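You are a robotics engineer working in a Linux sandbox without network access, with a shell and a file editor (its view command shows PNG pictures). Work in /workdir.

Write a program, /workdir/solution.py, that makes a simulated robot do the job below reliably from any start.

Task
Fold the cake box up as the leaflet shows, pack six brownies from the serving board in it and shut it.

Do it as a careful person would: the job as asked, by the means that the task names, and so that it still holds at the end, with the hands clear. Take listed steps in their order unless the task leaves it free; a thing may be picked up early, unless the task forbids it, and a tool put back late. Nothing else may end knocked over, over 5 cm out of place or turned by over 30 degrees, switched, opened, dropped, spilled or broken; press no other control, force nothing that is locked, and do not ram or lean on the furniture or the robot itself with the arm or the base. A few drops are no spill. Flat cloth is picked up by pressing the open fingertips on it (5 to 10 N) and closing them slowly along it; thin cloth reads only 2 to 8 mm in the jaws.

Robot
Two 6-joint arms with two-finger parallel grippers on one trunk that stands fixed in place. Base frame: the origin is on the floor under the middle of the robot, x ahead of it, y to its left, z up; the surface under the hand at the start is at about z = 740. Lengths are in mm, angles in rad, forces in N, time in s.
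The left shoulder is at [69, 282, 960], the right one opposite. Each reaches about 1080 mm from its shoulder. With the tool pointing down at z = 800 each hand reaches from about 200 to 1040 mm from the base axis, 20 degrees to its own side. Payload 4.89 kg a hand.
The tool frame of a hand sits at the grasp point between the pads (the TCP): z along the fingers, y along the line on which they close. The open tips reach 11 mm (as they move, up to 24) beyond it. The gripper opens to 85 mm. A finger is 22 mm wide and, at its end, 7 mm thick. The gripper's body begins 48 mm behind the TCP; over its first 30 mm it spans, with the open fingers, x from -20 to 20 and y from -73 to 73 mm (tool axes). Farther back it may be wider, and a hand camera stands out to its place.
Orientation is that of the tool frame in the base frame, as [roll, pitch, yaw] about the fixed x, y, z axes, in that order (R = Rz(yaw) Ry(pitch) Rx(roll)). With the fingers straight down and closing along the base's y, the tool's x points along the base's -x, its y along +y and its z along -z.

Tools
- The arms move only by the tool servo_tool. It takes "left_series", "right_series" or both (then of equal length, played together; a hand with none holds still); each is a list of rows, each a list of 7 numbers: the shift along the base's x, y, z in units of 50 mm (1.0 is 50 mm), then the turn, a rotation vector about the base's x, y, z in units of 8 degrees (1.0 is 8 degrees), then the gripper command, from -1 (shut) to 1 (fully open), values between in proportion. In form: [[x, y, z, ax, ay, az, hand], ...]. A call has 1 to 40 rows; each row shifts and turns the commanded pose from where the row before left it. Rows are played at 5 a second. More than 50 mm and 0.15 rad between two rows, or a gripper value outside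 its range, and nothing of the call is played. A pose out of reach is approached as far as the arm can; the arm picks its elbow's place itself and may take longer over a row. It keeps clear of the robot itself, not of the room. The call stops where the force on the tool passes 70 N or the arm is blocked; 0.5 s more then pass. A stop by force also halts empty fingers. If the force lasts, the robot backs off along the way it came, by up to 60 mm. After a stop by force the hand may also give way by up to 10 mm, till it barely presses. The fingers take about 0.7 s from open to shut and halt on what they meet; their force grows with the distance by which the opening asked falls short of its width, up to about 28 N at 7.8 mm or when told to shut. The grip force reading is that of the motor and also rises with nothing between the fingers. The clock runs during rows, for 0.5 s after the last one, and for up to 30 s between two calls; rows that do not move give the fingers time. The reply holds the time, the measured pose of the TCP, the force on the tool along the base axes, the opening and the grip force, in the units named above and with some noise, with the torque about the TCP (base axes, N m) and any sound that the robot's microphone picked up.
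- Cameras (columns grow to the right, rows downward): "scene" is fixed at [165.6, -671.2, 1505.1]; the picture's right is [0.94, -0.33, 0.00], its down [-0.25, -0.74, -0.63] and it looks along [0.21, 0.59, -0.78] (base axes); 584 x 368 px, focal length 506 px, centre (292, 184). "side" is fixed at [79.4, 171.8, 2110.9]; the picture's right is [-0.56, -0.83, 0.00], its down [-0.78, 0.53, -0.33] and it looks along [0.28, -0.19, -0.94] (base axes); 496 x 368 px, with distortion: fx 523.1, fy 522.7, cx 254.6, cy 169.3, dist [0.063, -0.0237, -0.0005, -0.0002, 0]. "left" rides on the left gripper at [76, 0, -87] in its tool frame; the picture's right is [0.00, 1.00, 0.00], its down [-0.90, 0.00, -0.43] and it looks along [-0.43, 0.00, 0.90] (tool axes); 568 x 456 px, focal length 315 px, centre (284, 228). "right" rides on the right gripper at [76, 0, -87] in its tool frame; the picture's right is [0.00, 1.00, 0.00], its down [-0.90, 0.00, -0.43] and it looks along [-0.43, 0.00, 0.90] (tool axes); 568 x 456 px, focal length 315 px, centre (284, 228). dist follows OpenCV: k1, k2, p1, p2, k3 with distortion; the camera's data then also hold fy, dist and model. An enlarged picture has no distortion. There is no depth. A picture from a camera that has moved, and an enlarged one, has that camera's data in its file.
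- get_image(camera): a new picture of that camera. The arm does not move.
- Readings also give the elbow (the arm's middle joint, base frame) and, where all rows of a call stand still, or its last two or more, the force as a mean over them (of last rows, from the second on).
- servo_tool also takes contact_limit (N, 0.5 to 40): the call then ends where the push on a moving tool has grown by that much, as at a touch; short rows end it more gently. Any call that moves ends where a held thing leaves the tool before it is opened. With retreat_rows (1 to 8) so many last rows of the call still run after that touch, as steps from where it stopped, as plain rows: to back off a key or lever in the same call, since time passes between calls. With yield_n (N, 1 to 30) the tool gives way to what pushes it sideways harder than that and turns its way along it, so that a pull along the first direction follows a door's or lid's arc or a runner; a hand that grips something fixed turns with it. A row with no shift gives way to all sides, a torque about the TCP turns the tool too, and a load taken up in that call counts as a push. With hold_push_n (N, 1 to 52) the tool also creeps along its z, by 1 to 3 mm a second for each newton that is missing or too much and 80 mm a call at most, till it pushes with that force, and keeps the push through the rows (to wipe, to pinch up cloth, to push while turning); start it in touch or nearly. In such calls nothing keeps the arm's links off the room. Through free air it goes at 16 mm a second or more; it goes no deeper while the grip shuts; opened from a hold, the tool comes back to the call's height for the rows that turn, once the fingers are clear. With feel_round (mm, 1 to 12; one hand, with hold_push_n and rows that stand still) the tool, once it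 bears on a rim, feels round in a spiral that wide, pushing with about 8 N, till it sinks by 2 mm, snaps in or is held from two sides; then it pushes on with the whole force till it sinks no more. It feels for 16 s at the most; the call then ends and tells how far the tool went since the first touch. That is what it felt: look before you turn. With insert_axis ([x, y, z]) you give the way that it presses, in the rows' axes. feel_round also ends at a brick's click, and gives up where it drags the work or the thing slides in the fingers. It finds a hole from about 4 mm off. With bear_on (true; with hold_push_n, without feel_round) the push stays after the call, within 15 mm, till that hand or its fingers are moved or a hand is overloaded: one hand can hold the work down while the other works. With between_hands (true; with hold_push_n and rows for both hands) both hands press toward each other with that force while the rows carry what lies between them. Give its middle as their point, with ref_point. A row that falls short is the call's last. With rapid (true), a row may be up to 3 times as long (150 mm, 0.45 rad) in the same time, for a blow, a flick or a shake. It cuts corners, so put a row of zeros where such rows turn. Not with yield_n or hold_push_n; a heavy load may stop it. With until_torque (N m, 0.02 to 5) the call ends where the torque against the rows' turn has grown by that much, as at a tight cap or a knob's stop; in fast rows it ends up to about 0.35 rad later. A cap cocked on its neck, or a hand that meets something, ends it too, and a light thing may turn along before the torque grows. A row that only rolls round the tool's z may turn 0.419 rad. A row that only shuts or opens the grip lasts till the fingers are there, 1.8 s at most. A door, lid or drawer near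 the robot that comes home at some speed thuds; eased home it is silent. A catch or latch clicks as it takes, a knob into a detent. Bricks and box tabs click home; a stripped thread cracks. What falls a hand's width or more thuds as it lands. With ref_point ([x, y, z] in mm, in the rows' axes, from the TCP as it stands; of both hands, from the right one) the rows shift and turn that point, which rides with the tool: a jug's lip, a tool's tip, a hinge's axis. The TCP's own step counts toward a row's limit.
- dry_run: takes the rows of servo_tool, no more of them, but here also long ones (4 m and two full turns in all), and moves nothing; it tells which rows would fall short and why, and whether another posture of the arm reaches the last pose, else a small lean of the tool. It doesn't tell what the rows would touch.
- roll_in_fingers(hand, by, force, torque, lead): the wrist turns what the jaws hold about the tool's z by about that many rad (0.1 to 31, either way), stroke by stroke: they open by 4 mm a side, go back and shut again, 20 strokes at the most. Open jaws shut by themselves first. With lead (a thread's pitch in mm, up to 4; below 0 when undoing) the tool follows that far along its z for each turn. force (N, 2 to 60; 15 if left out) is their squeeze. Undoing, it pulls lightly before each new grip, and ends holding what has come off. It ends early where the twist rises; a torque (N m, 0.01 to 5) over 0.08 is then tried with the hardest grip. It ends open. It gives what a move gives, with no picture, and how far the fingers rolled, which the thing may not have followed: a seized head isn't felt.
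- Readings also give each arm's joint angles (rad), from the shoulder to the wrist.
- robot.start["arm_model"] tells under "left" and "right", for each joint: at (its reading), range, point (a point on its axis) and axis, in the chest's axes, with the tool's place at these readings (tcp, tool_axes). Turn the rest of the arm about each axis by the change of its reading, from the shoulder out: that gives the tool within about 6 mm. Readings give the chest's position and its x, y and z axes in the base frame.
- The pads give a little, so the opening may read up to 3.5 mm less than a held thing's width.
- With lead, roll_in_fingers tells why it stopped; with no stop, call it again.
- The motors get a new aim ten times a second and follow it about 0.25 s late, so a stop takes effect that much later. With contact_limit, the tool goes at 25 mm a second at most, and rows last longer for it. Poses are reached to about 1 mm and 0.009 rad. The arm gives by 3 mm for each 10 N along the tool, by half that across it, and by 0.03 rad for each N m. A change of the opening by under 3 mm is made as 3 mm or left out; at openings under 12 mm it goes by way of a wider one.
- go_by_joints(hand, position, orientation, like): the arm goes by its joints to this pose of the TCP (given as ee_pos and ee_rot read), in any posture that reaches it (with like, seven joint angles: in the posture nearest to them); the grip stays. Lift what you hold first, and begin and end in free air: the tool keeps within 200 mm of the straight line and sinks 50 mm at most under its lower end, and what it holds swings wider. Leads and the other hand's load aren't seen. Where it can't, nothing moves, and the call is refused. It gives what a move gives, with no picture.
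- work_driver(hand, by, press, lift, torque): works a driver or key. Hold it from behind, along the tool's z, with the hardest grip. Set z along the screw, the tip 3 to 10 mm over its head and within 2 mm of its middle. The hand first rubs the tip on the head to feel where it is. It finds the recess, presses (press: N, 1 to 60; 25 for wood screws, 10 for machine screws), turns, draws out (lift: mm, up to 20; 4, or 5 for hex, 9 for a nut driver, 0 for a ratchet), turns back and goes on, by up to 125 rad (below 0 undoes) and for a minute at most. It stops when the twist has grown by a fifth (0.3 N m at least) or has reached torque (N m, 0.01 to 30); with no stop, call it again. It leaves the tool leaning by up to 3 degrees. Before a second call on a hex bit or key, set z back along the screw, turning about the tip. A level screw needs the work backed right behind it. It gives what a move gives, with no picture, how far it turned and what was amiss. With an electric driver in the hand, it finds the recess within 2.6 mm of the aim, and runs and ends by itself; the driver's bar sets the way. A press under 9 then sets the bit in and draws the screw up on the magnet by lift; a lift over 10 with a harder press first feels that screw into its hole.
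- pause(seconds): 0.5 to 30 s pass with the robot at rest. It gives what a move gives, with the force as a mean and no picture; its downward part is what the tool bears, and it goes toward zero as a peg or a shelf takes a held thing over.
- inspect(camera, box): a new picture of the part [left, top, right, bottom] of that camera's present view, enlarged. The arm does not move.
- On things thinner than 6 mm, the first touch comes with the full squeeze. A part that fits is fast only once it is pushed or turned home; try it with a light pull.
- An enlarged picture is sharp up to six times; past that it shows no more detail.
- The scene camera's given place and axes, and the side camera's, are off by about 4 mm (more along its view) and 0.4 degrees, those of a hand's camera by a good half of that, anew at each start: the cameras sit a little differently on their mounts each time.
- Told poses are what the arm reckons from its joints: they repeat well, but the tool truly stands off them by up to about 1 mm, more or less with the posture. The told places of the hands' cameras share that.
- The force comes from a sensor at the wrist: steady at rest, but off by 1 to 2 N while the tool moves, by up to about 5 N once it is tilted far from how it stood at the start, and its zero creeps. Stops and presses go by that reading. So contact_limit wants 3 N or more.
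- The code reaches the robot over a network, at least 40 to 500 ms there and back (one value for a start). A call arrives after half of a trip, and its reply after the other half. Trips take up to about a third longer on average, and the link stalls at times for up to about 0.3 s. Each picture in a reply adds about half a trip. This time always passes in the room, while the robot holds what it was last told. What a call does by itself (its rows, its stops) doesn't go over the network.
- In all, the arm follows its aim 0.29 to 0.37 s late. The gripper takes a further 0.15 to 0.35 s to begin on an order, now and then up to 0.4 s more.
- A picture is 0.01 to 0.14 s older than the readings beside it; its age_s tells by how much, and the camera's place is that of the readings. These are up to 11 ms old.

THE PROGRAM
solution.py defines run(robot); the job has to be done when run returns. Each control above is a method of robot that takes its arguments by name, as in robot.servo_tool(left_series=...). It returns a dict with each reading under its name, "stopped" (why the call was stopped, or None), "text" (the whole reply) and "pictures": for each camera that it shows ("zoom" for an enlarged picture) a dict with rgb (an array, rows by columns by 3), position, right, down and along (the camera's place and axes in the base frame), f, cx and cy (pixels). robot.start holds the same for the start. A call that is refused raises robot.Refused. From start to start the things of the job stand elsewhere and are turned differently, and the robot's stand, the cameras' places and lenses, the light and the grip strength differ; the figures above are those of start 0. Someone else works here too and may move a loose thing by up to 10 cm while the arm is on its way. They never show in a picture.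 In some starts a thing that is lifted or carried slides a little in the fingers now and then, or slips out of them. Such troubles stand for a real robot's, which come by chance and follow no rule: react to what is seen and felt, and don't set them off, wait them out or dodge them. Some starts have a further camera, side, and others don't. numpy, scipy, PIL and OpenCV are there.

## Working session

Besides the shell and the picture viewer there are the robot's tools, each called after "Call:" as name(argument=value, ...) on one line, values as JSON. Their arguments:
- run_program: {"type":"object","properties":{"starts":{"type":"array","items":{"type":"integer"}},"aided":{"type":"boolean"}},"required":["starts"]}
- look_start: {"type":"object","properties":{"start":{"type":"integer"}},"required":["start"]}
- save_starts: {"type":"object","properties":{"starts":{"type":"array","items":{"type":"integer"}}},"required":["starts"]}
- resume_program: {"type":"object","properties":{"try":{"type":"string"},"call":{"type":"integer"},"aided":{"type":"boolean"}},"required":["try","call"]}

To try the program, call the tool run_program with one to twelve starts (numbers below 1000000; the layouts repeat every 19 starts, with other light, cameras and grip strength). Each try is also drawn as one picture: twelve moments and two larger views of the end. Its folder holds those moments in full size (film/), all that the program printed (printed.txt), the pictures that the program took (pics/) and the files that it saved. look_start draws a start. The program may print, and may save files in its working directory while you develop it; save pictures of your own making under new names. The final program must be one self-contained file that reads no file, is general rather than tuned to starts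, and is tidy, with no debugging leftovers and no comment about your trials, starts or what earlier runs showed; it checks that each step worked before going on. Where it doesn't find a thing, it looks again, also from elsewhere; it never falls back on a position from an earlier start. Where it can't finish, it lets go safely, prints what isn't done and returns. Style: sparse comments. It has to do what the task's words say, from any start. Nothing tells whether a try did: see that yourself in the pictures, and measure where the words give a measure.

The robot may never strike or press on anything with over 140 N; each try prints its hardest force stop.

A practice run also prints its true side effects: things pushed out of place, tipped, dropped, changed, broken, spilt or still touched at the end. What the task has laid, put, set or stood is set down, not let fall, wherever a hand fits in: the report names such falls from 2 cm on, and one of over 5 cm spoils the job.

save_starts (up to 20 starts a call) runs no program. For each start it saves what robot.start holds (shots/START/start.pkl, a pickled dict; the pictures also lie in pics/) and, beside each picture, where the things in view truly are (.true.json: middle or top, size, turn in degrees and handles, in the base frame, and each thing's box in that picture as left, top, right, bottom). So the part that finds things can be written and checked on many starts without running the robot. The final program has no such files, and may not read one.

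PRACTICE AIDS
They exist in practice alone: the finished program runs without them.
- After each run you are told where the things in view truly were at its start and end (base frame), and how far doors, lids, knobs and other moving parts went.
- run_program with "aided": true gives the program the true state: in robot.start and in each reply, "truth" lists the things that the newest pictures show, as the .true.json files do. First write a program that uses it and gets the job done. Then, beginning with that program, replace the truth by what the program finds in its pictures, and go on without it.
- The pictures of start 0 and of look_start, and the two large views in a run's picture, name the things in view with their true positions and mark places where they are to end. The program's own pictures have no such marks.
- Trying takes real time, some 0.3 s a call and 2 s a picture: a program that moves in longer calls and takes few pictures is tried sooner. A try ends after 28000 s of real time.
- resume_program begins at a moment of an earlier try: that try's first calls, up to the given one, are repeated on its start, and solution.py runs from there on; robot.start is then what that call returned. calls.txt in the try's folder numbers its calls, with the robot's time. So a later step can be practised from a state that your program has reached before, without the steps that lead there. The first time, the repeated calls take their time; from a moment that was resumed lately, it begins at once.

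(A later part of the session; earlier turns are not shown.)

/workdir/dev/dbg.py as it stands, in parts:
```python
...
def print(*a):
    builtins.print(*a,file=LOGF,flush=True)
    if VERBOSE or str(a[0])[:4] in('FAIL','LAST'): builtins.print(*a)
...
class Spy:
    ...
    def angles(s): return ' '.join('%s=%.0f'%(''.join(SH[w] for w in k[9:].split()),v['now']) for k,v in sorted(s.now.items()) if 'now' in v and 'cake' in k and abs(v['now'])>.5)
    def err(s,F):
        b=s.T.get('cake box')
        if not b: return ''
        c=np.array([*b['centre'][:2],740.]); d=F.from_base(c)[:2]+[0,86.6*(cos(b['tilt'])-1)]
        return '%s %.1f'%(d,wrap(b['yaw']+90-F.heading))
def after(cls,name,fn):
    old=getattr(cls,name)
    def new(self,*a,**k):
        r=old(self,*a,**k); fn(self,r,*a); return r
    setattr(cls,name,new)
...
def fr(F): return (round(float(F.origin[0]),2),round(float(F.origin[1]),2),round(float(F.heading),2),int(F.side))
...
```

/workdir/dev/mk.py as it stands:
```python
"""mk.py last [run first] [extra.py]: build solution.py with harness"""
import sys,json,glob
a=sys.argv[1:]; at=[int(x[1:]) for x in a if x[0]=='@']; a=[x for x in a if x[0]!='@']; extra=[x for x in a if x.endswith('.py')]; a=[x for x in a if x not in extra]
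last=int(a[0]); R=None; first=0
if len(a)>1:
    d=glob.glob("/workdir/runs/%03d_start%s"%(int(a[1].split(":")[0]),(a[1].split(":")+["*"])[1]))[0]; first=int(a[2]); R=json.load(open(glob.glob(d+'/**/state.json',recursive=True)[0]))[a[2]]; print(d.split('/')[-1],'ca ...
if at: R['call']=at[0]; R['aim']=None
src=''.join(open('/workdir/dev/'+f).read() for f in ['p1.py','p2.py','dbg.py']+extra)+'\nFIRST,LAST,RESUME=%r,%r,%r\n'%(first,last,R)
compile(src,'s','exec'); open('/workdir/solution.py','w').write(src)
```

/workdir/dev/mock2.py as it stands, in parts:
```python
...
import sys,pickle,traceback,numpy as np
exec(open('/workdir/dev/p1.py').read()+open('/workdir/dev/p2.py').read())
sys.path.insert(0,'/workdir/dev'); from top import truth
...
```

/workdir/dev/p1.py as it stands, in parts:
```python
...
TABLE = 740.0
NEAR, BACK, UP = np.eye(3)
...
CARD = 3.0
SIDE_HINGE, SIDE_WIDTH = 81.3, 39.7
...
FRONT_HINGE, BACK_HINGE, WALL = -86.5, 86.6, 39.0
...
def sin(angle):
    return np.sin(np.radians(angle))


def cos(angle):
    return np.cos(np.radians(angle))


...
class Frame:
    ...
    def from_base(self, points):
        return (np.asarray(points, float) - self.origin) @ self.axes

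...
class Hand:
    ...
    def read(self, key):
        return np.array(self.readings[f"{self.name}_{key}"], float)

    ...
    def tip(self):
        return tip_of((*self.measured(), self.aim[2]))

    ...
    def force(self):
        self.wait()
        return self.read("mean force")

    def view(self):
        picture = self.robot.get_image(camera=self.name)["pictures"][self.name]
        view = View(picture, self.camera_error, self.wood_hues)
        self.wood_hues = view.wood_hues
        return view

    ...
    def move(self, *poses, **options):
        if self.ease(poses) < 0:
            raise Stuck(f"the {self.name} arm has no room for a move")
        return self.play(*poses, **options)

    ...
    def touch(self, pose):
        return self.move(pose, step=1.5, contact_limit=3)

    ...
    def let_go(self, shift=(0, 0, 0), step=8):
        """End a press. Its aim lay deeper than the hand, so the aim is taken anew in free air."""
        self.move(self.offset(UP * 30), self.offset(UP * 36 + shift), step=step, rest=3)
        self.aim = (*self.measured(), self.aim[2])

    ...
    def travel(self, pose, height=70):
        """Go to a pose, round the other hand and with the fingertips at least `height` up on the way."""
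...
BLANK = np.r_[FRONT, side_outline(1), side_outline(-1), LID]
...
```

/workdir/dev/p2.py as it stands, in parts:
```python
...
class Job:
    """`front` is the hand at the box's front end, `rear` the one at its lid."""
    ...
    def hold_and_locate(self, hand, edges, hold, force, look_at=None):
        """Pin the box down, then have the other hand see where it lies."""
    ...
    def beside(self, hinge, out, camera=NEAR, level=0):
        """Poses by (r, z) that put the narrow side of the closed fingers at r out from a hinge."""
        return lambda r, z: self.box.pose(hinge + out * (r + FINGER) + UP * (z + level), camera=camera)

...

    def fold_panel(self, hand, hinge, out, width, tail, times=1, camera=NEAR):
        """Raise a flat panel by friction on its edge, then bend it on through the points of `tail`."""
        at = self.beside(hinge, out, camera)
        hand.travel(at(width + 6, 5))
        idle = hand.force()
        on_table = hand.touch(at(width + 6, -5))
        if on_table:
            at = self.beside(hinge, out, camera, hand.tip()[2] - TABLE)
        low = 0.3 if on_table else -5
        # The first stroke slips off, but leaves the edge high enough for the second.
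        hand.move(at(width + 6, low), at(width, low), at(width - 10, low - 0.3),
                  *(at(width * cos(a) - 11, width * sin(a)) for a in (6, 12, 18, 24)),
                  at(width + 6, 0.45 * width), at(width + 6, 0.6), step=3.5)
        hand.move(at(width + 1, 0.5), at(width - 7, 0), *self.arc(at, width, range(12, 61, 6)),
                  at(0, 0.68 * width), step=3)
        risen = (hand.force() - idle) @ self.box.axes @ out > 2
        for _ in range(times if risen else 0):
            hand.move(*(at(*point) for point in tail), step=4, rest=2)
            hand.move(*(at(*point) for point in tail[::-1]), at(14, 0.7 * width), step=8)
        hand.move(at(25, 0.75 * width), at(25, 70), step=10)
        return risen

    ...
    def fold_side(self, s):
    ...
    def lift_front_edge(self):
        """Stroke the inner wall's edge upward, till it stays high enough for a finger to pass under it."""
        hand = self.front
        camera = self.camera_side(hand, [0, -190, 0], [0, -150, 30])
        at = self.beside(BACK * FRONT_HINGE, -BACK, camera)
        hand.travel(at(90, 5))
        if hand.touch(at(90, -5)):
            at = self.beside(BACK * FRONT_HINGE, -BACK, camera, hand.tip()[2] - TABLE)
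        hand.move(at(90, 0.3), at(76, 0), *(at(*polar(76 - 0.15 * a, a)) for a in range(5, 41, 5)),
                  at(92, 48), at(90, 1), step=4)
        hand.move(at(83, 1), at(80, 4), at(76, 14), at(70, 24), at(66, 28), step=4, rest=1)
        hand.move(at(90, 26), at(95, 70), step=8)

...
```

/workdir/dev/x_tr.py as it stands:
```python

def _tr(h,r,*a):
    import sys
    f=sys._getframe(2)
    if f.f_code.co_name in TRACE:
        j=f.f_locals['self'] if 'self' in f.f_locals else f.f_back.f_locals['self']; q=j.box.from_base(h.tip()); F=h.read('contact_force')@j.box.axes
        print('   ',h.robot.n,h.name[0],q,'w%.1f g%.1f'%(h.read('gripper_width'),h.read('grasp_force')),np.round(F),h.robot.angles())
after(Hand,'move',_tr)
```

View /tmp/m.png

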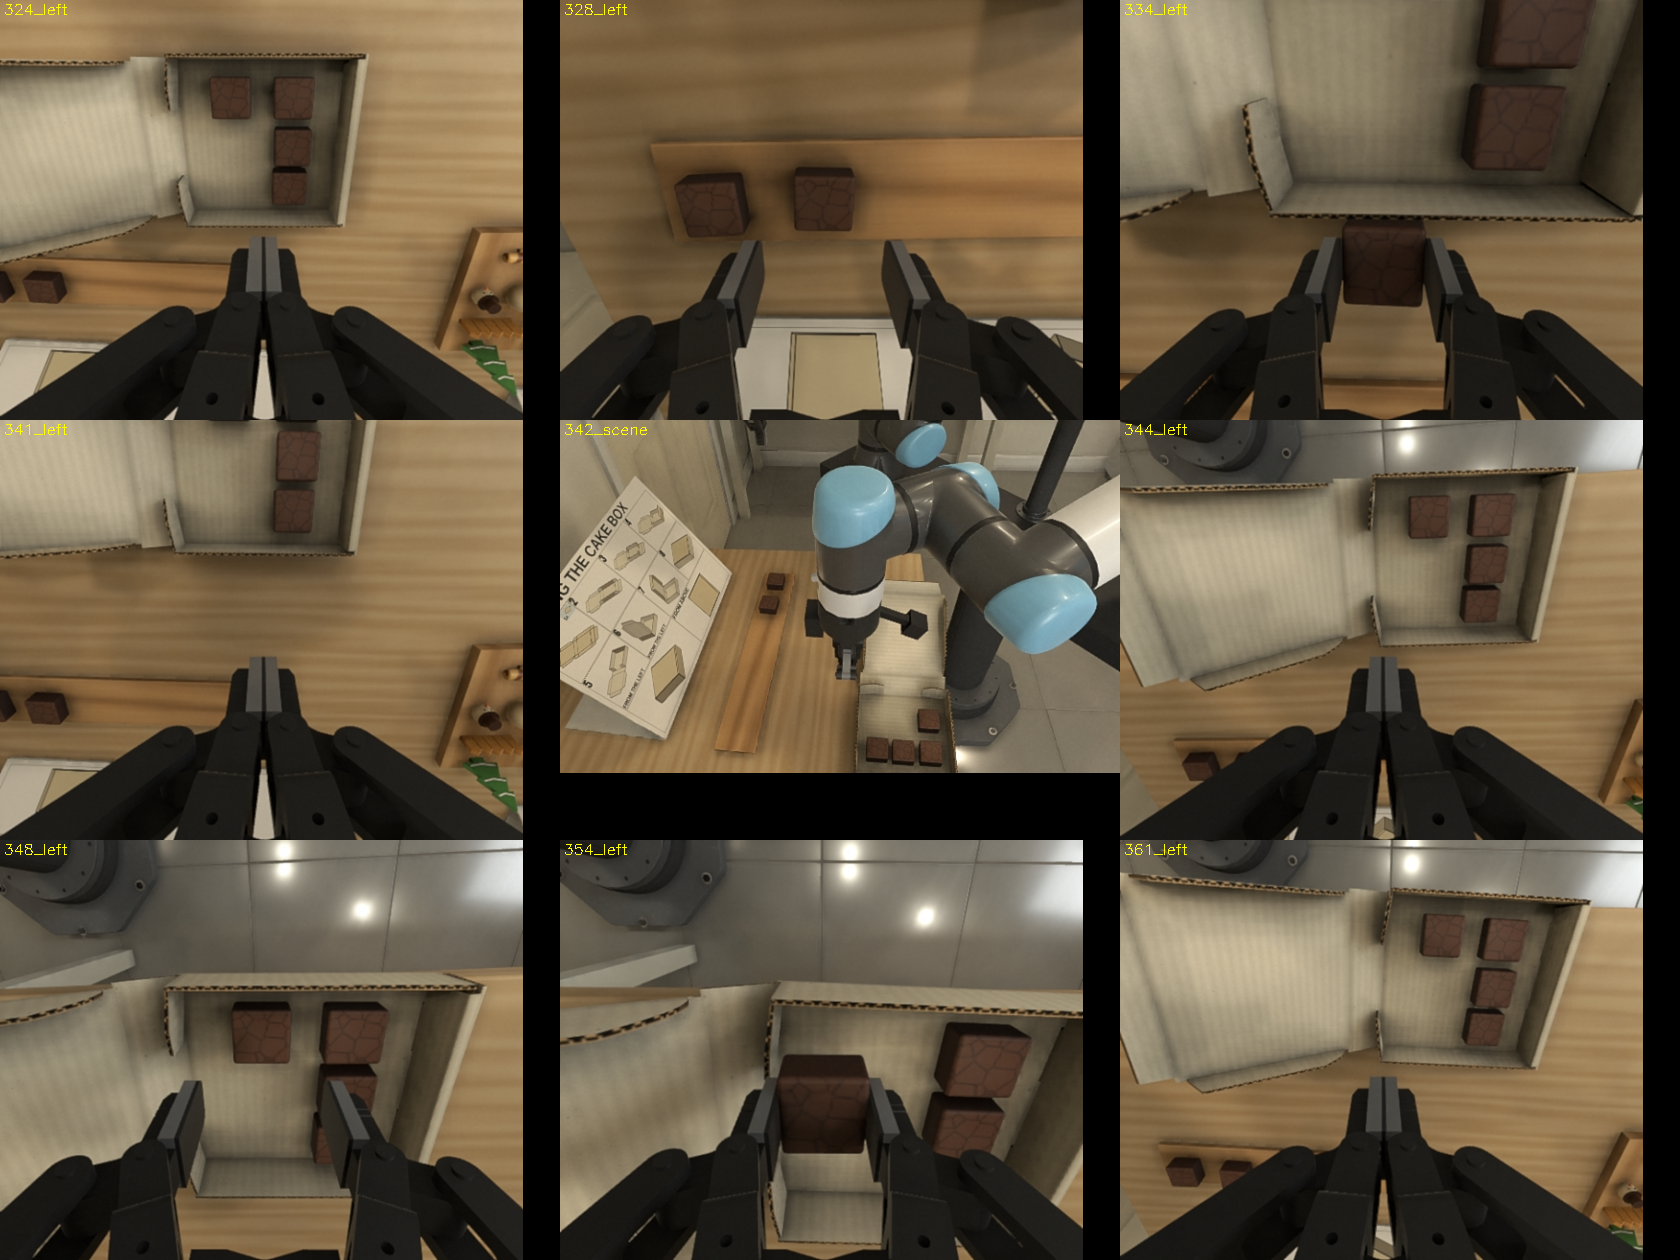

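```bash
cd /workdir; python dev/mk.py 6 x_tr.py x_roll.py
```

```text
(no output)
```

Call:
run_program(starts=[66,68], aided=true)

```text
start 66: the program ran to its end; ended at 90 s after 42 calls; force stops 1, the hardest at 70 N; side effects: brownie box is still touched; picture: runs/110_start66/film.png
truly, at the start (base frame, mm): cake box middle [500.0, 1.0, 741.0], turned 141.0 degrees; brownie middle [531.0, -291.0, 759.0], turned -136.0 degrees; cake box inside top [499.0, 0.0, 743.0], turned 141.0 degrees; brownie middle [692.0, -147.0, 759.0], turned -137.0 degrees; brownie middle [583.0, -240.0, 759.0], turned -140.0 degrees; brownie middle [796.0, -47.0, 759.0], turned -135.0 degrees; brownie middle [744.0, -97.0, 759.0], turned -142.0 degrees; brownie middle [634.0, -190.0, 759.0], turned -133.0 degrees; cake box inner wall middle [596.0, 119.0, 741.0], turned to 0.0 degrees (shut 90.0, open 0.0); cake box wall top middle [582.0, 101.0, 741.0], turned to 0.0 degrees (shut 90.0, open 0.0); cake box right front ear middle [490.0, 148.0, 741.0], turned to 0.0 degrees (shut 90.0, open 0.0); cake box front wall middle [568.0, 84.0, 741.0], turned to -0.0 degrees (shut 90.0, open 0.0); cake box left front ear middle [646.0, 21.0, 741.0], turned to 0.0 degrees (shut 90.0, open 0.0); cake box right side middle [422.0, 65.0, 741.0], turned to 0.0 degrees (shut 90.0, open 0.0); leaflet middle [807.0, -335.0, 873.0], turned -140.0 degrees; cake box left side middle [579.0, -63.0, 741.0], turned to 0.0 degrees (shut 90.0, open 0.0)
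truly, at the end (base frame, mm): cake box middle [506.0, -1.0, 741.0], turned 139.0 degrees; brownie middle [531.0, -291.0, 759.0], turned -136.0 degrees; cake box inside top [505.0, -2.0, 743.0], turned 139.0 degrees; brownie middle [692.0, -147.0, 759.0], turned -137.0 degrees; brownie middle [583.0, -240.0, 759.0], turned -140.0 degrees; brownie middle [796.0, -47.0, 759.0], turned -135.0 degrees; brownie middle [744.0, -97.0, 759.0], turned -142.0 degrees; brownie middle [634.0, -190.0, 759.0], turned -133.0 degrees; cake box right side middle [429.0, 65.0, 743.0], turned to 4.8 degrees (shut 90.0, open 0.0); cake box left side middle [582.0, -67.0, 742.0], turned to 0.6 degrees (shut 90.0, open 0.0); cake box back wall middle [436.0, -81.0, 742.0], turned to 0.2 degrees (shut 90.0, open 0.0); cake box left back ear middle [513.0, -147.0, 742.0], turned to 1.4 degrees (shut 90.0, open 0.0); cake box right front ear middle [500.0, 146.0, 743.0], turned to 0.6 degrees (shut 90.0, open 0.0); cake box right back ear middle [361.0, -15.0, 744.0], turned to 1.3 degrees (shut 90.0, open 0.0); cake box front wall middle [575.0, 80.0, 742.0], turned to 0.9 degrees (shut 90.0, open 0.0); cake box left front ear middle [652.0, 14.0, 742.0], turned to 0.6 degrees (shut 90.0, open 0.0)
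truly, parts that move: cake box inner wall turns from 90 (shut) to 0 (open) degrees: 0 at the start, 0 to 0 on the way, 0 at the end; cake box wall top turns from 90 (shut) to 0 (open) degrees: 0 at the start, 0 to 0 on the way, -0 at the end; cake box right front ear turns from 90 (shut) to 0 (open) degrees: 0 at the start, 0 to 0.6 on the way, 0.6 at the end; cake box front wall turns from 90 (shut) to 0 (open) degrees: -0 at the start, -0 to 0.9 on the way, 0.9 at the end; cake box left front ear turns from 90 (shut) to 0 (open) degrees: 0 at the start, 0 to 0.6 on the way, 0.6 at the end; cake box right side turns from 90 (shut) to 0 (open) degrees: 0 at the start, 0 to 4.8 on the way, 4.8 at the end; cake box left side turns from 90 (shut) to 0 (open) degrees: 0 at the start, 0 to 0.6 on the way, 0.6 at the end; cake box left lid wing turns from 90 (shut) to 0 (open) degrees: 0 at the start, 0 to 0 on the way, 0 at the end
FAIL Stuck('the left hand was stopped: stopped in row 5 (left hand): the force on the tool passed its limit at 70 N (the readings are from after the stop); the commanded pose is now the measured one') call 42 fw=1 Lbe=1 Lfe=1 Ls=1 Rbe=1 Rfe=1 Rs=5 [('fold_sides', 826), ('fold_side', 769), ('fold_panel', 738), ('move', 262), ('play', 285)]

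start 68: the program ran to its end; ended at 790 s after 328 calls; force stops 0; side effects: none; picture: runs/110_start68/film.png
truly, at the start (base frame, mm): cake box middle [423.0, -108.0, 741.0], turned -147.0 degrees; brownie middle [634.0, 181.0, 759.0], turned -83.0 degrees; cake box inside top [424.0, -109.0, 743.0], turned -147.0 degrees; brownie middle [664.0, -178.0, 759.0], turned -84.0 degrees; brownie middle [648.0, -35.0, 759.0], turned -81.0 degrees; brownie middle [649.0, 37.0, 759.0], turned -85.0 degrees; brownie middle [656.0, -107.0, 759.0], turned -88.0 degrees; brownie middle [642.0, 109.0, 759.0], turned -90.0 degrees; snowman head middle [653.0, 413.0, 767.0], turned -90.0 degrees; cake box lid flap middle [590.0, -361.0, 741.0], turned to 0.0 degrees (shut 90.0, open 0.0); snowman body middle [653.0, 463.0, 766.0], turned -90.0 degrees; fence panel middle [705.0, 438.0, 766.0], turned -90.0 degrees; wafer roll middle [594.0, 485.0, 762.0], turned 0.0 degrees; fir tree middle [749.0, 438.0, 790.0], turned -90.0 degrees; cake box left lid wing middle [615.0, -232.0, 741.0], turned to 0.0 degrees (shut 90.0, open 0.0); cake box lid middle [537.0, -281.0, 741.0], turned to 0.0 degrees (shut 90.0, open 0.0)
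truly, at the end (base frame, mm): cake box middle [457.0, -4.0, 741.0], turned -175.0 degrees; brownie middle [407.0, 19.0, 754.0], turned -85.0 degrees; cake box inside top [457.0, -6.0, 743.0], turned -175.0 degrees; brownie middle [453.0, 23.0, 754.0], turned -85.0 degrees; brownie middle [500.0, 28.0, 754.0], turned -85.0 degrees; brownie middle [414.0, -41.0, 754.0], turned -85.0 degrees; brownie middle [459.0, -37.0, 754.0], turned -85.0 degrees; brownie middle [505.0, -33.0, 754.0], turned -85.0 degrees; cake box wall top middle [449.0, 79.0, 781.0], turned to 86.5 degrees (shut 90.0, open 0.0); cake box lid flap middle [481.0, -265.0, 861.0], turned to 52.0 degrees (shut 90.0, open 0.0); cake box left side middle [539.0, 3.0, 761.0], turned to 88.8 degrees (shut 90.0, open 0.0); cake box inner wall middle [450.0, 75.0, 762.0], turned to 92.4 degrees (shut 90.0, open 0.0); cake box right side middle [375.0, -12.0, 761.0], turned to 88.7 degrees (shut 90.0, open 0.0); cake box front wall middle [449.0, 82.0, 761.0], turned to 89.2 degrees (shut 90.0, open 0.0); cake box left back ear middle [524.0, -85.0, 761.0], turned to 82.8 degrees (shut 90.0, open 0.0); cake box left front ear middle [507.0, 84.0, 761.0], turned to 89.5 degrees (shut 90.0, open 0.0)
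truly, parts that move: cake box lid flap turns from 90 (shut) to 0 (open) degrees: 0 at the start, 0 to 100 on the way, 52 at the end; cake box left lid wing turns from 90 (shut) to 0 (open) degrees: 0 at the start, 0 to 172 on the way, 93.3 at the end; cake box lid turns from 90 (shut) to 0 (open) degrees: 0 at the start, -0.6 to 0.8 on the way, -0.6 at the end; cake box right lid wing turns from 90 (shut) to 0 (open) degrees: 0 at the start, 0 to 172 on the way, 93.4 at the end; cake box left back ear turns from 90 (shut) to 0 (open) degrees: 0 at the start, -32 to 160.4 on the way, 82.8 at the end; cake box back wall turns from 90 (shut) to 0 (open) degrees: -0 at the start, -0.5 to 90.3 on the way, 31.6 at the end; cake box left front ear turns from 90 (shut) to 0 (open) degrees: 0 at the start, -32 to 153.3 on the way, 89.5 at the end; cake box right back ear turns from 90 (shut) to 0 (open) degrees: 0 at the start, -30.4 to 154.3 on the way, 81.9 at the end
LAST 6 packing the brownies call 328 t790 fw=89 inw=92 Lbe=83 Lfe=90 Ls=89 lidflap=52 Rs=89 wtop=86
```

```bash
cd /workdir; cat runs/110_start66/log.txt; cat runs/110_start66/calls.txt | tail -15; ls runs/110_start66/pics runs/110_start66/film | tr '\n' ' '
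```

```text
  search 0.70 (498.67, 0.5, 231.0, 1)
  loc 10 r [-1.6 -4. ] 0.5 f32 
  cal r [3.2 0.3 5.1] [-1.4 -1.9 -1.4] [-0.7 -0.7] 0.3
  loc 17 l [-1.7  2. ] 0.5 f55 
  cal l [0.4 0.  2.3] [-2. -2. -1.] [-0.1 -0.4] 0.4
DONE 0 finding the things call 21 t36 
  loc 28 l [-0.8  0.1] 0.3 f51 Lbe=1
  panel 35 False Lbe=2 Rbe=1 Rs=3
  loc 37 l [-0.1 -0.4] 0.0 f51 Lbe=2 Rbe=1 Rs=3
  STOP 42 stopped in row 5 (left hand): the force on the tool passed its limit at 70 N (the readings are from after the 
FAIL Stuck('the left hand was stopped: stopped in row 5 (left hand): the force on the tool passed its limit at 70 N (the readings are from after the stop); the commanded pose is now the measured one') call 42 fw=1 Lbe=1 Lfe=1 Ls=1 Rbe=1 Rfe=1 Rs=5 [('fold_sides', 826), ('fold_side', 769), ('fold_panel', 738), ('move', 262), ('play', 285)]
28 53.0 s get_image
29 55.8 s servo_tool
30 57.0 s pause
31 59.0 s servo_tool
32 64.9 s servo_tool
33 71.2 s servo_tool
34 72.3 s pause
35 74.6 s servo_tool
36 76.9 s servo_tool
37 77.0 s get_image
38 79.7 s servo_tool
39 80.9 s pause
40 82.9 s servo_tool
41 88.8 s servo_tool
42 90.3 s servo_tool
runs/110_start66/film: 00_0s.png 01_5s.png 02_18s.png 03_25s.png 04_31s.png 05_45s.png 06_53s.png 07_65s.png 08_71s.png 09_77s.png 10_89s.png 11_90s.png  runs/110_start66/pics: 000_left.json 000_left.png 000_right.json 000_right.png 000_scene.json 000_scene.png 000_side.json 000_side.png 003_scene.json 003_scene.png 004_left.json 004_left.png 005_right.json 005_right.png 011_right.json 011_right.png 014_right.json 014_right.png 016_right.json 016_right.png 020_left.json 020_left.png 023_left.json 023_left.png 025_left.json 025_left.png 035_left.json 035_left.png 048_left.json 048_left.png 
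```

View /workdir/runs/110_start66/film.png

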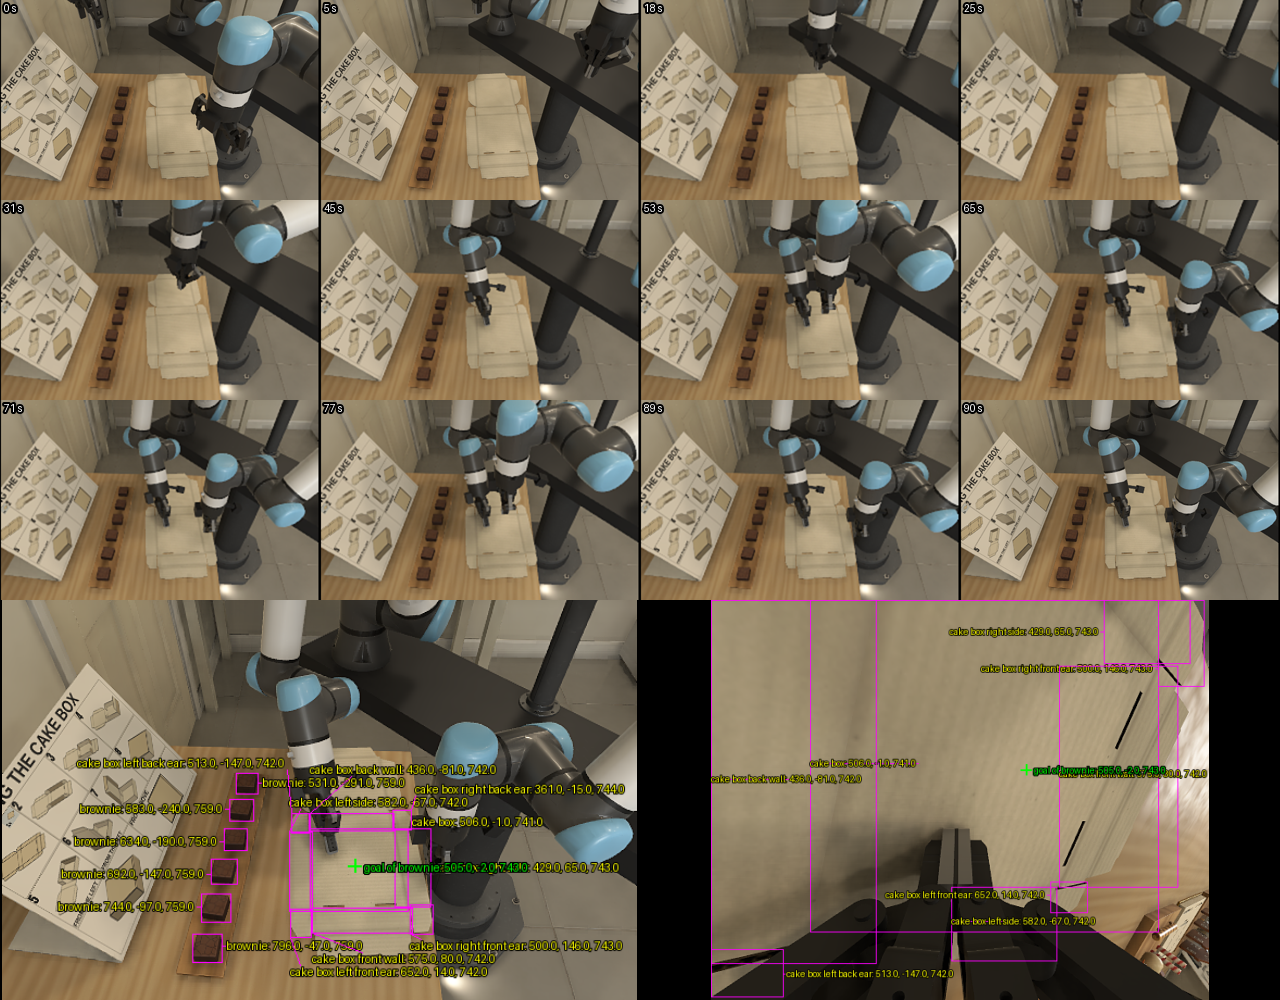

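```bash
cd /workdir; cat > dev/x_a.py <<'E'
VERBOSE=True
TRACE=['fold_panel','touch']
def _t(h,r,*a):
    print('   touch',r,h.tip()[2]-TABLE)
after(Hand,'touch',_t)
TRACE=['fold_panel']
Job.fold_sides=lambda s:s.fold_side(1)
E
python dev/mk.py 1 110:66 1 x_tr.py x_roll.py x_a.py
```

```text
110_start66 call 21
```

Call:
resume_program(try="110_start66", call=21, aided=true)

```text
start 66: the program ran to its end; ended at 107 s after 26 calls; force stops 0; side effects: none; picture: runs/111_start66/film.png
truly, at the start (base frame, mm): cake box middle [500.0, 1.0, 741.0], turned 141.0 degrees; brownie middle [531.0, -291.0, 759.0], turned -136.0 degrees; cake box inside top [499.0, 0.0, 743.0], turned 141.0 degrees; brownie middle [692.0, -147.0, 759.0], turned -137.0 degrees; brownie middle [583.0, -240.0, 759.0], turned -140.0 degrees; brownie middle [796.0, -47.0, 759.0], turned -135.0 degrees; brownie middle [744.0, -97.0, 759.0], turned -142.0 degrees; brownie middle [634.0, -190.0, 759.0], turned -133.0 degrees; cake box inner wall middle [596.0, 119.0, 741.0], turned to 0.0 degrees (shut 90.0, open 0.0); cake box wall top middle [582.0, 101.0, 741.0], turned to 0.0 degrees (shut 90.0, open 0.0); cake box right front ear middle [490.0, 148.0, 741.0], turned to 0.0 degrees (shut 90.0, open 0.0); cake box front wall middle [568.0, 84.0, 741.0], turned to -0.0 degrees (shut 90.0, open 0.0); cake box left front ear middle [646.0, 21.0, 741.0], turned to 0.0 degrees (shut 90.0, open 0.0); cake box right side middle [422.0, 65.0, 741.0], turned to 0.0 degrees (shut 90.0, open 0.0); leaflet middle [807.0, -335.0, 873.0], turned -140.0 degrees; cake box left side middle [579.0, -63.0, 741.0], turned to 0.0 degrees (shut 90.0, open 0.0)
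truly, at the end (base frame, mm): cake box middle [502.0, 1.0, 741.0], turned 140.0 degrees; brownie middle [531.0, -291.0, 759.0], turned -136.0 degrees; cake box inside top [501.0, -1.0, 743.0], turned 140.0 degrees; brownie middle [692.0, -147.0, 759.0], turned -137.0 degrees; brownie middle [583.0, -240.0, 759.0], turned -140.0 degrees; brownie middle [796.0, -47.0, 759.0], turned -135.0 degrees; brownie middle [744.0, -97.0, 759.0], turned -142.0 degrees; brownie middle [634.0, -190.0, 759.0], turned -133.0 degrees; cake box left side middle [580.0, -65.0, 742.0], turned to 0.3 degrees (shut 90.0, open 0.0); cake box back wall middle [434.0, -81.0, 741.0], turned to 0.0 degrees (shut 90.0, open 0.0); cake box left back ear middle [511.0, -145.0, 742.0], turned to 1.2 degrees (shut 90.0, open 0.0); cake box right side middle [440.0, 53.0, 761.0], turned to 88.9 degrees (shut 90.0, open 0.0); cake box right back ear middle [365.0, -18.0, 761.0], turned to -28.3 degrees (shut 90.0, open 0.0); cake box front wall middle [571.0, 82.0, 742.0], turned to 0.3 degrees (shut 90.0, open 0.0); cake box left front ear middle [649.0, 17.0, 742.0], turned to -0.0 degrees (shut 90.0, open 0.0); cake box lid middle [368.0, -158.0, 742.0], turned to -0.0 degrees (shut 90.0, open 0.0)
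truly, parts that move: cake box inner wall turns from 90 (shut) to 0 (open) degrees: 0 at the start, 0 to 0 on the way, 0 at the end; cake box wall top turns from 90 (shut) to 0 (open) degrees: 0 at the start, 0 to 0 on the way, -0 at the end; cake box right front ear turns from 90 (shut) to 0 (open) degrees: 0 at the start, -58.1 to 0 on the way, -28.3 at the end; cake box front wall turns from 90 (shut) to 0 (open) degrees: -0 at the start, -0 to 0.6 on the way, 0.3 at the end; cake box left front ear turns from 90 (shut) to 0 (open) degrees: 0 at the start, 0 to 0 on the way, -0 at the end; cake box right side turns from 90 (shut) to 0 (open) degrees: 0 at the start, 0 to 154.6 on the way, 88.9 at the end; cake box left side turns from 90 (shut) to 0 (open) degrees: 0 at the start, 0 to 0.3 on the way, 0.3 at the end; cake box left lid wing turns from 90 (shut) to 0 (open) degrees: 0 at the start, 0 to 0 on the way, 0 at the end
   touch True 5.344784495693261
  loc 29 l [-0.8  0.1] 0.3 f51 Lbe=1
   touch False -5.29994843785073
    33 l [137.8 -15.5  -0.6] w0.0 g20.0 [ 0. -0.  0.] fw=1 Lbe=1 Rs=1
    34 l [ 93.  -15.2  26.7] w0.0 g15.1 [5. 0. 2.] fw=1 Lbe=1 Rs=85
    36 l [ 65.5 -14.7  16.9] w0.0 g15.2 [11.  1. 20.] Lbe=1 Rbe=-32 Rfe=-32 Rs=148
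    37 l [105.9 -15.6  27.2] w0.0 g20.0 [-0.  0.  0.] Lbe=1 Rbe=-18 Rfe=-18 Rs=78
    38 l [ 63.1 -15.3  15.9] w0.0 g15.2 [ 4. -0. 15.] Lbe=1 Rbe=-48 Rfe=-48 Rs=152
    39 l [105.7 -15.4  27.3] w0.0 g19.9 [ 0. -0.  0.] Lbe=1 Rbe=-24 Rfe=-24 Rs=84
    40 l [ 62.5 -15.1  15.5] w0.0 g15.6 [ 2. -0. 13.] Lbe=1 Rbe=-55 Rfe=-55 Rs=154
    41 l [104.7 -15.4  28.2] w0.0 g20.0 [ 0.  0. -0.] Lbe=1 Rbe=-26 Rfe=-26 Rs=87
    42 l [ 61.7 -15.3  15.2] w0.0 g15.7 [ 1. -0. 12.] Lbe=1 Rbe=-58 Rfe=-58 Rs=155
    43 l [104.8 -15.3  28.1] w0.0 g20.6 [-0.  0.  0.] Lbe=1 Rbe=-28 Rfe=-28 Rs=89
    44 l [116.1 -15.8  70.5] w0.0 g20.1 [-0. -0. -0.] Lbe=1 Rbe=-28 Rfe=-28 Rs=89
  panel 44 True Lbe=1 Rbe=-28 Rfe=-28 Rs=89
  loc 46 l [-0.7 -0. ] 0.3 f51 Lbe=1 Rbe=-28 Rs=89
  flat? 0.01
LAST 1 folding the sides call 47 t108 Lbe=1 Rbe=-28 Rs=89
```

```bash
cd /workdir; cat > dev/x_a.py <<'E'
VERBOSE=True
TRACE=['probe']
def probe(self):
    hand=self.front
    b=self.robot.T.get('cake box'); print(b, fr(self.box), self.robot.err(self.box))
    at=self.beside(NEAR*SIDE_HINGE-BACK*15,NEAR)
    print(self.box.from_base(hand.tip()))
    hand.view(); print(self.robot.angles(), self.robot.err(self.box))
    for d in (3,1,0,-1,-2,-3,-4,-5,-6,-7):
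        hand.move(at(SIDE_WIDTH+d,0),step=1,rest=2)
    hand.view(); print(self.robot.angles(), self.robot.err(self.box))
Job.fold_sides=probe
E
python dev/mk.py 1 110:66 1 @41 x_tr.py x_roll.py x_a.py
```

```text
110_start66 call 21
```

Call:
resume_program(try="110_start66", call=41, aided=true)

```text
start 66: the program ran to its end; ended at 105 s after 12 calls; force stops 1, the hardest at 70 N; side effects: brownie box is still touched; picture: runs/112_start66/film.png
truly, at the start (base frame, mm): cake box middle [500.0, 1.0, 741.0], turned 141.0 degrees; brownie middle [531.0, -291.0, 759.0], turned -136.0 degrees; cake box inside top [499.0, 0.0, 743.0], turned 141.0 degrees; brownie middle [692.0, -147.0, 759.0], turned -137.0 degrees; brownie middle [583.0, -240.0, 759.0], turned -140.0 degrees; brownie middle [796.0, -47.0, 759.0], turned -135.0 degrees; brownie middle [744.0, -97.0, 759.0], turned -142.0 degrees; brownie middle [634.0, -190.0, 759.0], turned -133.0 degrees; cake box inner wall middle [596.0, 119.0, 741.0], turned to 0.0 degrees (shut 90.0, open 0.0); cake box wall top middle [582.0, 101.0, 741.0], turned to 0.0 degrees (shut 90.0, open 0.0); cake box right front ear middle [490.0, 148.0, 741.0], turned to 0.0 degrees (shut 90.0, open 0.0); cake box front wall middle [568.0, 84.0, 741.0], turned to -0.0 degrees (shut 90.0, open 0.0); cake box left front ear middle [646.0, 21.0, 741.0], turned to 0.0 degrees (shut 90.0, open 0.0); cake box right side middle [422.0, 65.0, 741.0], turned to 0.0 degrees (shut 90.0, open 0.0); leaflet middle [807.0, -335.0, 873.0], turned -140.0 degrees; cake box left side middle [579.0, -63.0, 741.0], turned to 0.0 degrees (shut 90.0, open 0.0)
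truly, at the end (base frame, mm): cake box middle [506.0, 0.0, 741.0], turned 139.0 degrees; brownie middle [531.0, -291.0, 759.0], turned -136.0 degrees; cake box inside top [504.0, -2.0, 743.0], turned 139.0 degrees; brownie middle [692.0, -147.0, 759.0], turned -137.0 degrees; brownie middle [583.0, -240.0, 759.0], turned -140.0 degrees; brownie middle [796.0, -47.0, 759.0], turned -135.0 degrees; brownie middle [744.0, -97.0, 759.0], turned -142.0 degrees; brownie middle [634.0, -190.0, 759.0], turned -133.0 degrees; cake box right side middle [429.0, 66.0, 742.0], turned to 2.3 degrees (shut 90.0, open 0.0); cake box left side middle [582.0, -67.0, 742.0], turned to 0.6 degrees (shut 90.0, open 0.0); cake box back wall middle [436.0, -81.0, 742.0], turned to 0.2 degrees (shut 90.0, open 0.0); cake box left back ear middle [512.0, -146.0, 742.0], turned to 1.4 degrees (shut 90.0, open 0.0); cake box right front ear middle [500.0, 147.0, 743.0], turned to 0.6 degrees (shut 90.0, open 0.0); cake box right back ear middle [360.0, -14.0, 743.0], turned to 1.2 degrees (shut 90.0, open 0.0); cake box front wall middle [575.0, 80.0, 742.0], turned to 0.9 degrees (shut 90.0, open 0.0); cake box left front ear middle [652.0, 14.0, 742.0], turned to 0.6 degrees (shut 90.0, open 0.0)
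truly, parts that move: cake box inner wall turns from 90 (shut) to 0 (open) degrees: 0 at the start, 0 to 0 on the way, 0 at the end; cake box wall top turns from 90 (shut) to 0 (open) degrees: 0 at the start, 0 to 0 on the way, -0 at the end; cake box right front ear turns from 90 (shut) to 0 (open) degrees: 0 at the start, 0 to 0.6 on the way, 0.6 at the end; cake box front wall turns from 90 (shut) to 0 (open) degrees: -0 at the start, -0 to 0.9 on the way, 0.9 at the end; cake box left front ear turns from 90 (shut) to 0 (open) degrees: 0 at the start, 0 to 0.6 on the way, 0.6 at the end; cake box right side turns from 90 (shut) to 0 (open) degrees: 0 at the start, 0 to 4.8 on the way, 2.3 at the end; cake box left side turns from 90 (shut) to 0 (open) degrees: 0 at the start, 0 to 0.6 on the way, 0.6 at the end; cake box back wall turns from 90 (shut) to 0 (open) degrees: -0 at the start, -0 to 0.4 on the way, 0.2 at the end
{'name': 'cake box', 'centre': [505.0, 0.0, 741.0], 'size': [163.0, 173.0, 3.0], 'yaw': 139.0, 'tilt': 0, 'foot_top_z': [740.0, 743.0]} (499.66, 0.76, 230.62, 1) [-4.6 -2.8] -1.6
[135.1 -18.9  -0.2]
fw=1 Lbe=2 Lfe=1 Ls=1 Rbe=1 Rfe=1 Rs=5 [-4.6 -2.8] -1.6
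    44 l [135.  -14.9  -0.6] w0.0 g20.1 [-0. -1.  0.] fw=1 Lbe=2 Lfe=1 Ls=1 Rbe=1 Rfe=1 Rs=5
    45 l [133.6 -15.2  -0.1] w0.0 g20.0 [3. 0. 3.] fw=1 Lbe=2 Lfe=1 Ls=1 Rbe=1 Rfe=1 Rs=5
    46 l [133.6 -15.3  -0.1] w0.0 g20.1 [ 5. -2.  3.] fw=1 Lbe=2 Lfe=1 Ls=1 Rbe=1 Rfe=1 Rs=5
    47 l [133.5 -15.2  -0.1] w0.0 g20.5 [ 8. -2.  4.] fw=1 Lbe=2 Lfe=1 Ls=1 Rbe=1 Rfe=1 Rs=5
    48 l [133.5 -15.3   0. ] w0.0 g20.1 [11.  0.  5.] fw=1 Lbe=2 Lfe=1 Ls=1 Rbe=1 Rfe=1 Rs=5
    49 l [133.5 -15.3   0. ] w0.0 g20.1 [11.  0.  5.] fw=1 Lbe=2 Lfe=1 Ls=1 Rbe=1 Rfe=1 Rs=5
    50 l [133.4 -15.2   0. ] w0.0 g19.9 [13. -0.  6.] fw=1 Lbe=2 Lfe=1 Ls=1 Rbe=1 Rfe=1 Rs=5
    51 l [133.4 -15.3   0. ] w0.0 g20.4 [16. -1.  7.] fw=1 Lbe=2 Lfe=1 Ls=1 Rbe=1 Rfe=1 Rs=5
    52 l [133.5 -15.2   0. ] w0.0 g20.4 [19. -1.  7.] fw=1 Lbe=2 Lfe=1 Ls=1 Rbe=1 Rfe=1 Rs=5
  STOP 53 stopped in row 4 (left hand): the force on the tool passed its limit at 70 N (the readings are from after the 
FAIL Stuck('the left hand was stopped: stopped in row 4 (left hand): the force on the tool passed its limit at 70 N (the readings are from after the stop); the commanded pose is now the measured one') call 53 fw=1 Lbe=1 Lfe=1 Ls=1 Rbe=1 Rfe=1 Rs=2 [('probe', 1330), ('move', 262), ('play', 285)]
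```

```bash
cd /workdir; cp dev/p1.py dev/p1_109.py; cp dev/p2.py dev/p2_109.py; python - <<'E'
s=open('dev/p2.py').read()
old=s[s.index('    def fold_panel('):s.index("        hand.move(at(width + 1, 0.5), at(width - 7, 0)")]
new='''    def feel_table(self, hand, hinge, out, camera, clear):
        """As `beside`, with the table's level felt at r = `clear` or, if it ends before, through the card."""
        at = self.beside(hinge, out, camera)
        for r, cover in ((clear, 0), (0, CARD)):
            hand.travel(at(r, cover + 5))
            if hand.touch(at(r, cover - 5)):
                at = self.beside(hinge, out, camera, hand.tip()[2] - TABLE - cover)
                break
        hand.move(at(r, 12), at(clear, 12), at(clear, 3), step=10)
        return at

    def fold_panel(self, hand, hinge, out, width, tail, times=1, camera=NEAR):
        """Raise a flat panel by friction on its edge, then bend it on through the points of `tail`."""
        at = self.feel_table(hand, hinge, out, camera, width + 6)
        idle = hand.force()
        # The first stroke slips off, but leaves the edge high enough for the second.
        hand.move(at(width + 6, 0.3), at(width, 0.3), at(width - 10, 0),
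                  *(at(width * cos(a) - 11, width * sin(a)) for a in (6, 12, 18, 24)),
                  at(width + 6, 0.45 * width), at(width + 6, 0.6), step=3.5)
'''
s=s.replace(old,new)
old='''        at = self.beside(BACK * FRONT_HINGE, -BACK, camera)
        hand.travel(at(90, 5))
        if hand.touch(at(90, -5)):
            at = self.beside(BACK * FRONT_HINGE, -BACK, camera, hand.tip()[2] - TABLE)
'''
assert old in s
s=s.replace(old,'''        at = self.feel_table(hand, BACK * FRONT_HINGE, -BACK, camera, 90)
''')
open('dev/p2.py','w').write(s)
E
cat >> dev/x_tr.py <<'E'
def _tch(h,r,*a):
    import sys
    if sys._getframe(2).f_code.co_name=='feel_table': print('  felt',r,'%.2f'%(h.tip()[2]-TABLE))
after(Hand,'touch',_tch)
E
cat > dev/x_a.py <<'E'
VERBOSE=True
TRACE=['fold_panel']
def probe(self):
    hand=self.front
    self.hold_and_locate(hand.other,BLANK,(-42,30,BACK*.9-NEAR*.3),50)
    at=self.beside(NEAR*SIDE_HINGE-BACK*15,NEAR)
    for r in (0,10,SIDE_WIDTH+1):
        for _ in range(2):
            hand.travel(at(r,8)); print(r,hand.touch(at(r,-3)),hand.tip()[2]-TABLE)
    hand.other.let_go()
    self.fold_side(1)
Job.fold_sides=probe
E
python dev/mk.py 1 110:66 1 x_tr.py x_roll.py x_a.py
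```

```text
110_start66 call 21
```

Call:
resume_program(try="110_start66", call=21, aided=true)

```text
start 66: the program ran to its end; ended at 156 s after 49 calls; force stops 0; side effects: none; picture: runs/113_start66/film.png
truly, at the start (base frame, mm): cake box middle [500.0, 1.0, 741.0], turned 141.0 degrees; brownie middle [531.0, -291.0, 759.0], turned -136.0 degrees; cake box inside top [499.0, 0.0, 743.0], turned 141.0 degrees; brownie middle [692.0, -147.0, 759.0], turned -137.0 degrees; brownie middle [583.0, -240.0, 759.0], turned -140.0 degrees; brownie middle [796.0, -47.0, 759.0], turned -135.0 degrees; brownie middle [744.0, -97.0, 759.0], turned -142.0 degrees; brownie middle [634.0, -190.0, 759.0], turned -133.0 degrees; cake box inner wall middle [596.0, 119.0, 741.0], turned to 0.0 degrees (shut 90.0, open 0.0); cake box wall top middle [582.0, 101.0, 741.0], turned to 0.0 degrees (shut 90.0, open 0.0); cake box right front ear middle [490.0, 148.0, 741.0], turned to 0.0 degrees (shut 90.0, open 0.0); cake box front wall middle [568.0, 84.0, 741.0], turned to -0.0 degrees (shut 90.0, open 0.0); cake box left front ear middle [646.0, 21.0, 741.0], turned to 0.0 degrees (shut 90.0, open 0.0); cake box right side middle [422.0, 65.0, 741.0], turned to 0.0 degrees (shut 90.0, open 0.0); leaflet middle [807.0, -335.0, 873.0], turned -140.0 degrees; cake box left side middle [579.0, -63.0, 741.0], turned to 0.0 degrees (shut 90.0, open 0.0)
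truly, at the end (base frame, mm): cake box middle [502.0, 1.0, 741.0], turned 140.0 degrees; brownie middle [531.0, -291.0, 759.0], turned -136.0 degrees; cake box inside top [501.0, 0.0, 743.0], turned 140.0 degrees; brownie middle [692.0, -147.0, 759.0], turned -137.0 degrees; brownie middle [583.0, -240.0, 759.0], turned -140.0 degrees; brownie middle [796.0, -47.0, 759.0], turned -135.0 degrees; brownie middle [744.0, -97.0, 759.0], turned -142.0 degrees; brownie middle [634.0, -190.0, 759.0], turned -133.0 degrees; cake box left side middle [580.0, -64.0, 742.0], turned to 0.4 degrees (shut 90.0, open 0.0); cake box back wall middle [434.0, -81.0, 742.0], turned to 0.0 degrees (shut 90.0, open 0.0); cake box left back ear middle [512.0, -145.0, 742.0], turned to 1.3 degrees (shut 90.0, open 0.0); cake box right side middle [439.0, 53.0, 761.0], turned to 88.3 degrees (shut 90.0, open 0.0); cake box right back ear middle [366.0, -20.0, 761.0], turned to -26.2 degrees (shut 90.0, open 0.0); cake box front wall middle [570.0, 83.0, 742.0], turned to 0.0 degrees (shut 90.0, open 0.0); cake box left front ear middle [649.0, 19.0, 742.0], turned to 0.0 degrees (shut 90.0, open 0.0); cake box lid middle [370.0, -158.0, 742.0], turned to -0.0 degrees (shut 90.0, open 0.0)
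truly, parts that move: cake box inner wall turns from 90 (shut) to 0 (open) degrees: 0 at the start, 0 to 0 on the way, 0 at the end; cake box wall top turns from 90 (shut) to 0 (open) degrees: 0 at the start, 0 to 0 on the way, -0 at the end; cake box right front ear turns from 90 (shut) to 0 (open) degrees: 0 at the start, -52.9 to 0 on the way, -26.2 at the end; cake box front wall turns from 90 (shut) to 0 (open) degrees: -0 at the start, -0 to -0 on the way, 0 at the end; cake box left front ear turns from 90 (shut) to 0 (open) degrees: 0 at the start, 0 to 0 on the way, 0 at the end; cake box right side turns from 90 (shut) to 0 (open) degrees: 0 at the start, 0 to 153.1 on the way, 88.3 at the end; cake box left side turns from 90 (shut) to 0 (open) degrees: 0 at the start, 0 to 0.4 on the way, 0.4 at the end; cake box back wall turns from 90 (shut) to 0 (open) degrees: -0 at the start, -0 to 0.4 on the way, 0 at the end
  loc 29 l [-0.   0.5] 0.3 f52 Lbe=1
0 True 3.1000774579813424
0 True 3.0000774579814333
10 True 3.300077457981388
10 True 3.2004180399007964
40.7 True -1.9994375653972156
40.7 True 0.20020034935760123
  loc 49 l [0.5 0. ] 0.2 f52 Lbe=1
  felt False -4.80
  felt True 3.20
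    56 l [137.8 -15.5   0. ] w0.0 g20.1 [ 0. -0.  0.] Lbe=1 Rs=4
    57 l [ 93.9 -15.3  27.2] w0.0 g14.5 [ 5. -0.  1.] Lbe=1 Rs=86
    59 l [ 65.5 -15.5  17.4] w0.0 g15.3 [ 9.  1. 20.] Lbe=1 Rbe=-32 Rfe=-32 Rs=148
    60 l [106.5 -15.8  28.1] w0.0 g20.3 [-1. -1. -0.] Lbe=1 Rbe=-17 Rfe=-17 Rs=78
    61 l [ 63.5 -15.9  16.8] w0.0 g14.9 [ 3.  0. 16.] Lbe=1 Rbe=-45 Rfe=-45 Rs=151
    62 l [106.  -16.   28.5] w0.0 g20.7 [-1. -0.  0.] Lbe=1 Rbe=-22 Rfe=-22 Rs=84
    63 l [ 62.9 -16.1  16.3] w0.0 g14.7 [ 1.  0. 14.] Lbe=1 Rbe=-52 Rfe=-52 Rs=153
    64 l [106.2 -16.4  28.3] w0.0 g19.6 [-0. -0.  0.] Lbe=1 Rbe=-25 Rfe=-25 Rs=87
    65 l [ 62.7 -15.7  16.2] w0.0 g15.5 [ 2. -0. 12.] Lbe=1 Rbe=-53 Rfe=-53 Rs=153
    66 l [105.6 -15.8  28.2] w0.0 g20.5 [-0. -0. -0.] Lbe=1 Rbe=-26 Rfe=-26 Rs=88
    67 l [116.8 -16.2  70.5] w0.0 g20.0 [ 0. -0. -0.] Lbe=1 Rbe=-26 Rfe=-26 Rs=88
  panel 67 True Lbe=1 Rbe=-26 Rfe=-26 Rs=88
  loc 69 l [-0.5 -0.2] -0.2 f51 Lbe=1 Rbe=-26 Rs=88
  flat? 0.01
LAST 1 folding the sides call 70 t156 Lbe=1 Rbe=-26 Rs=88
```

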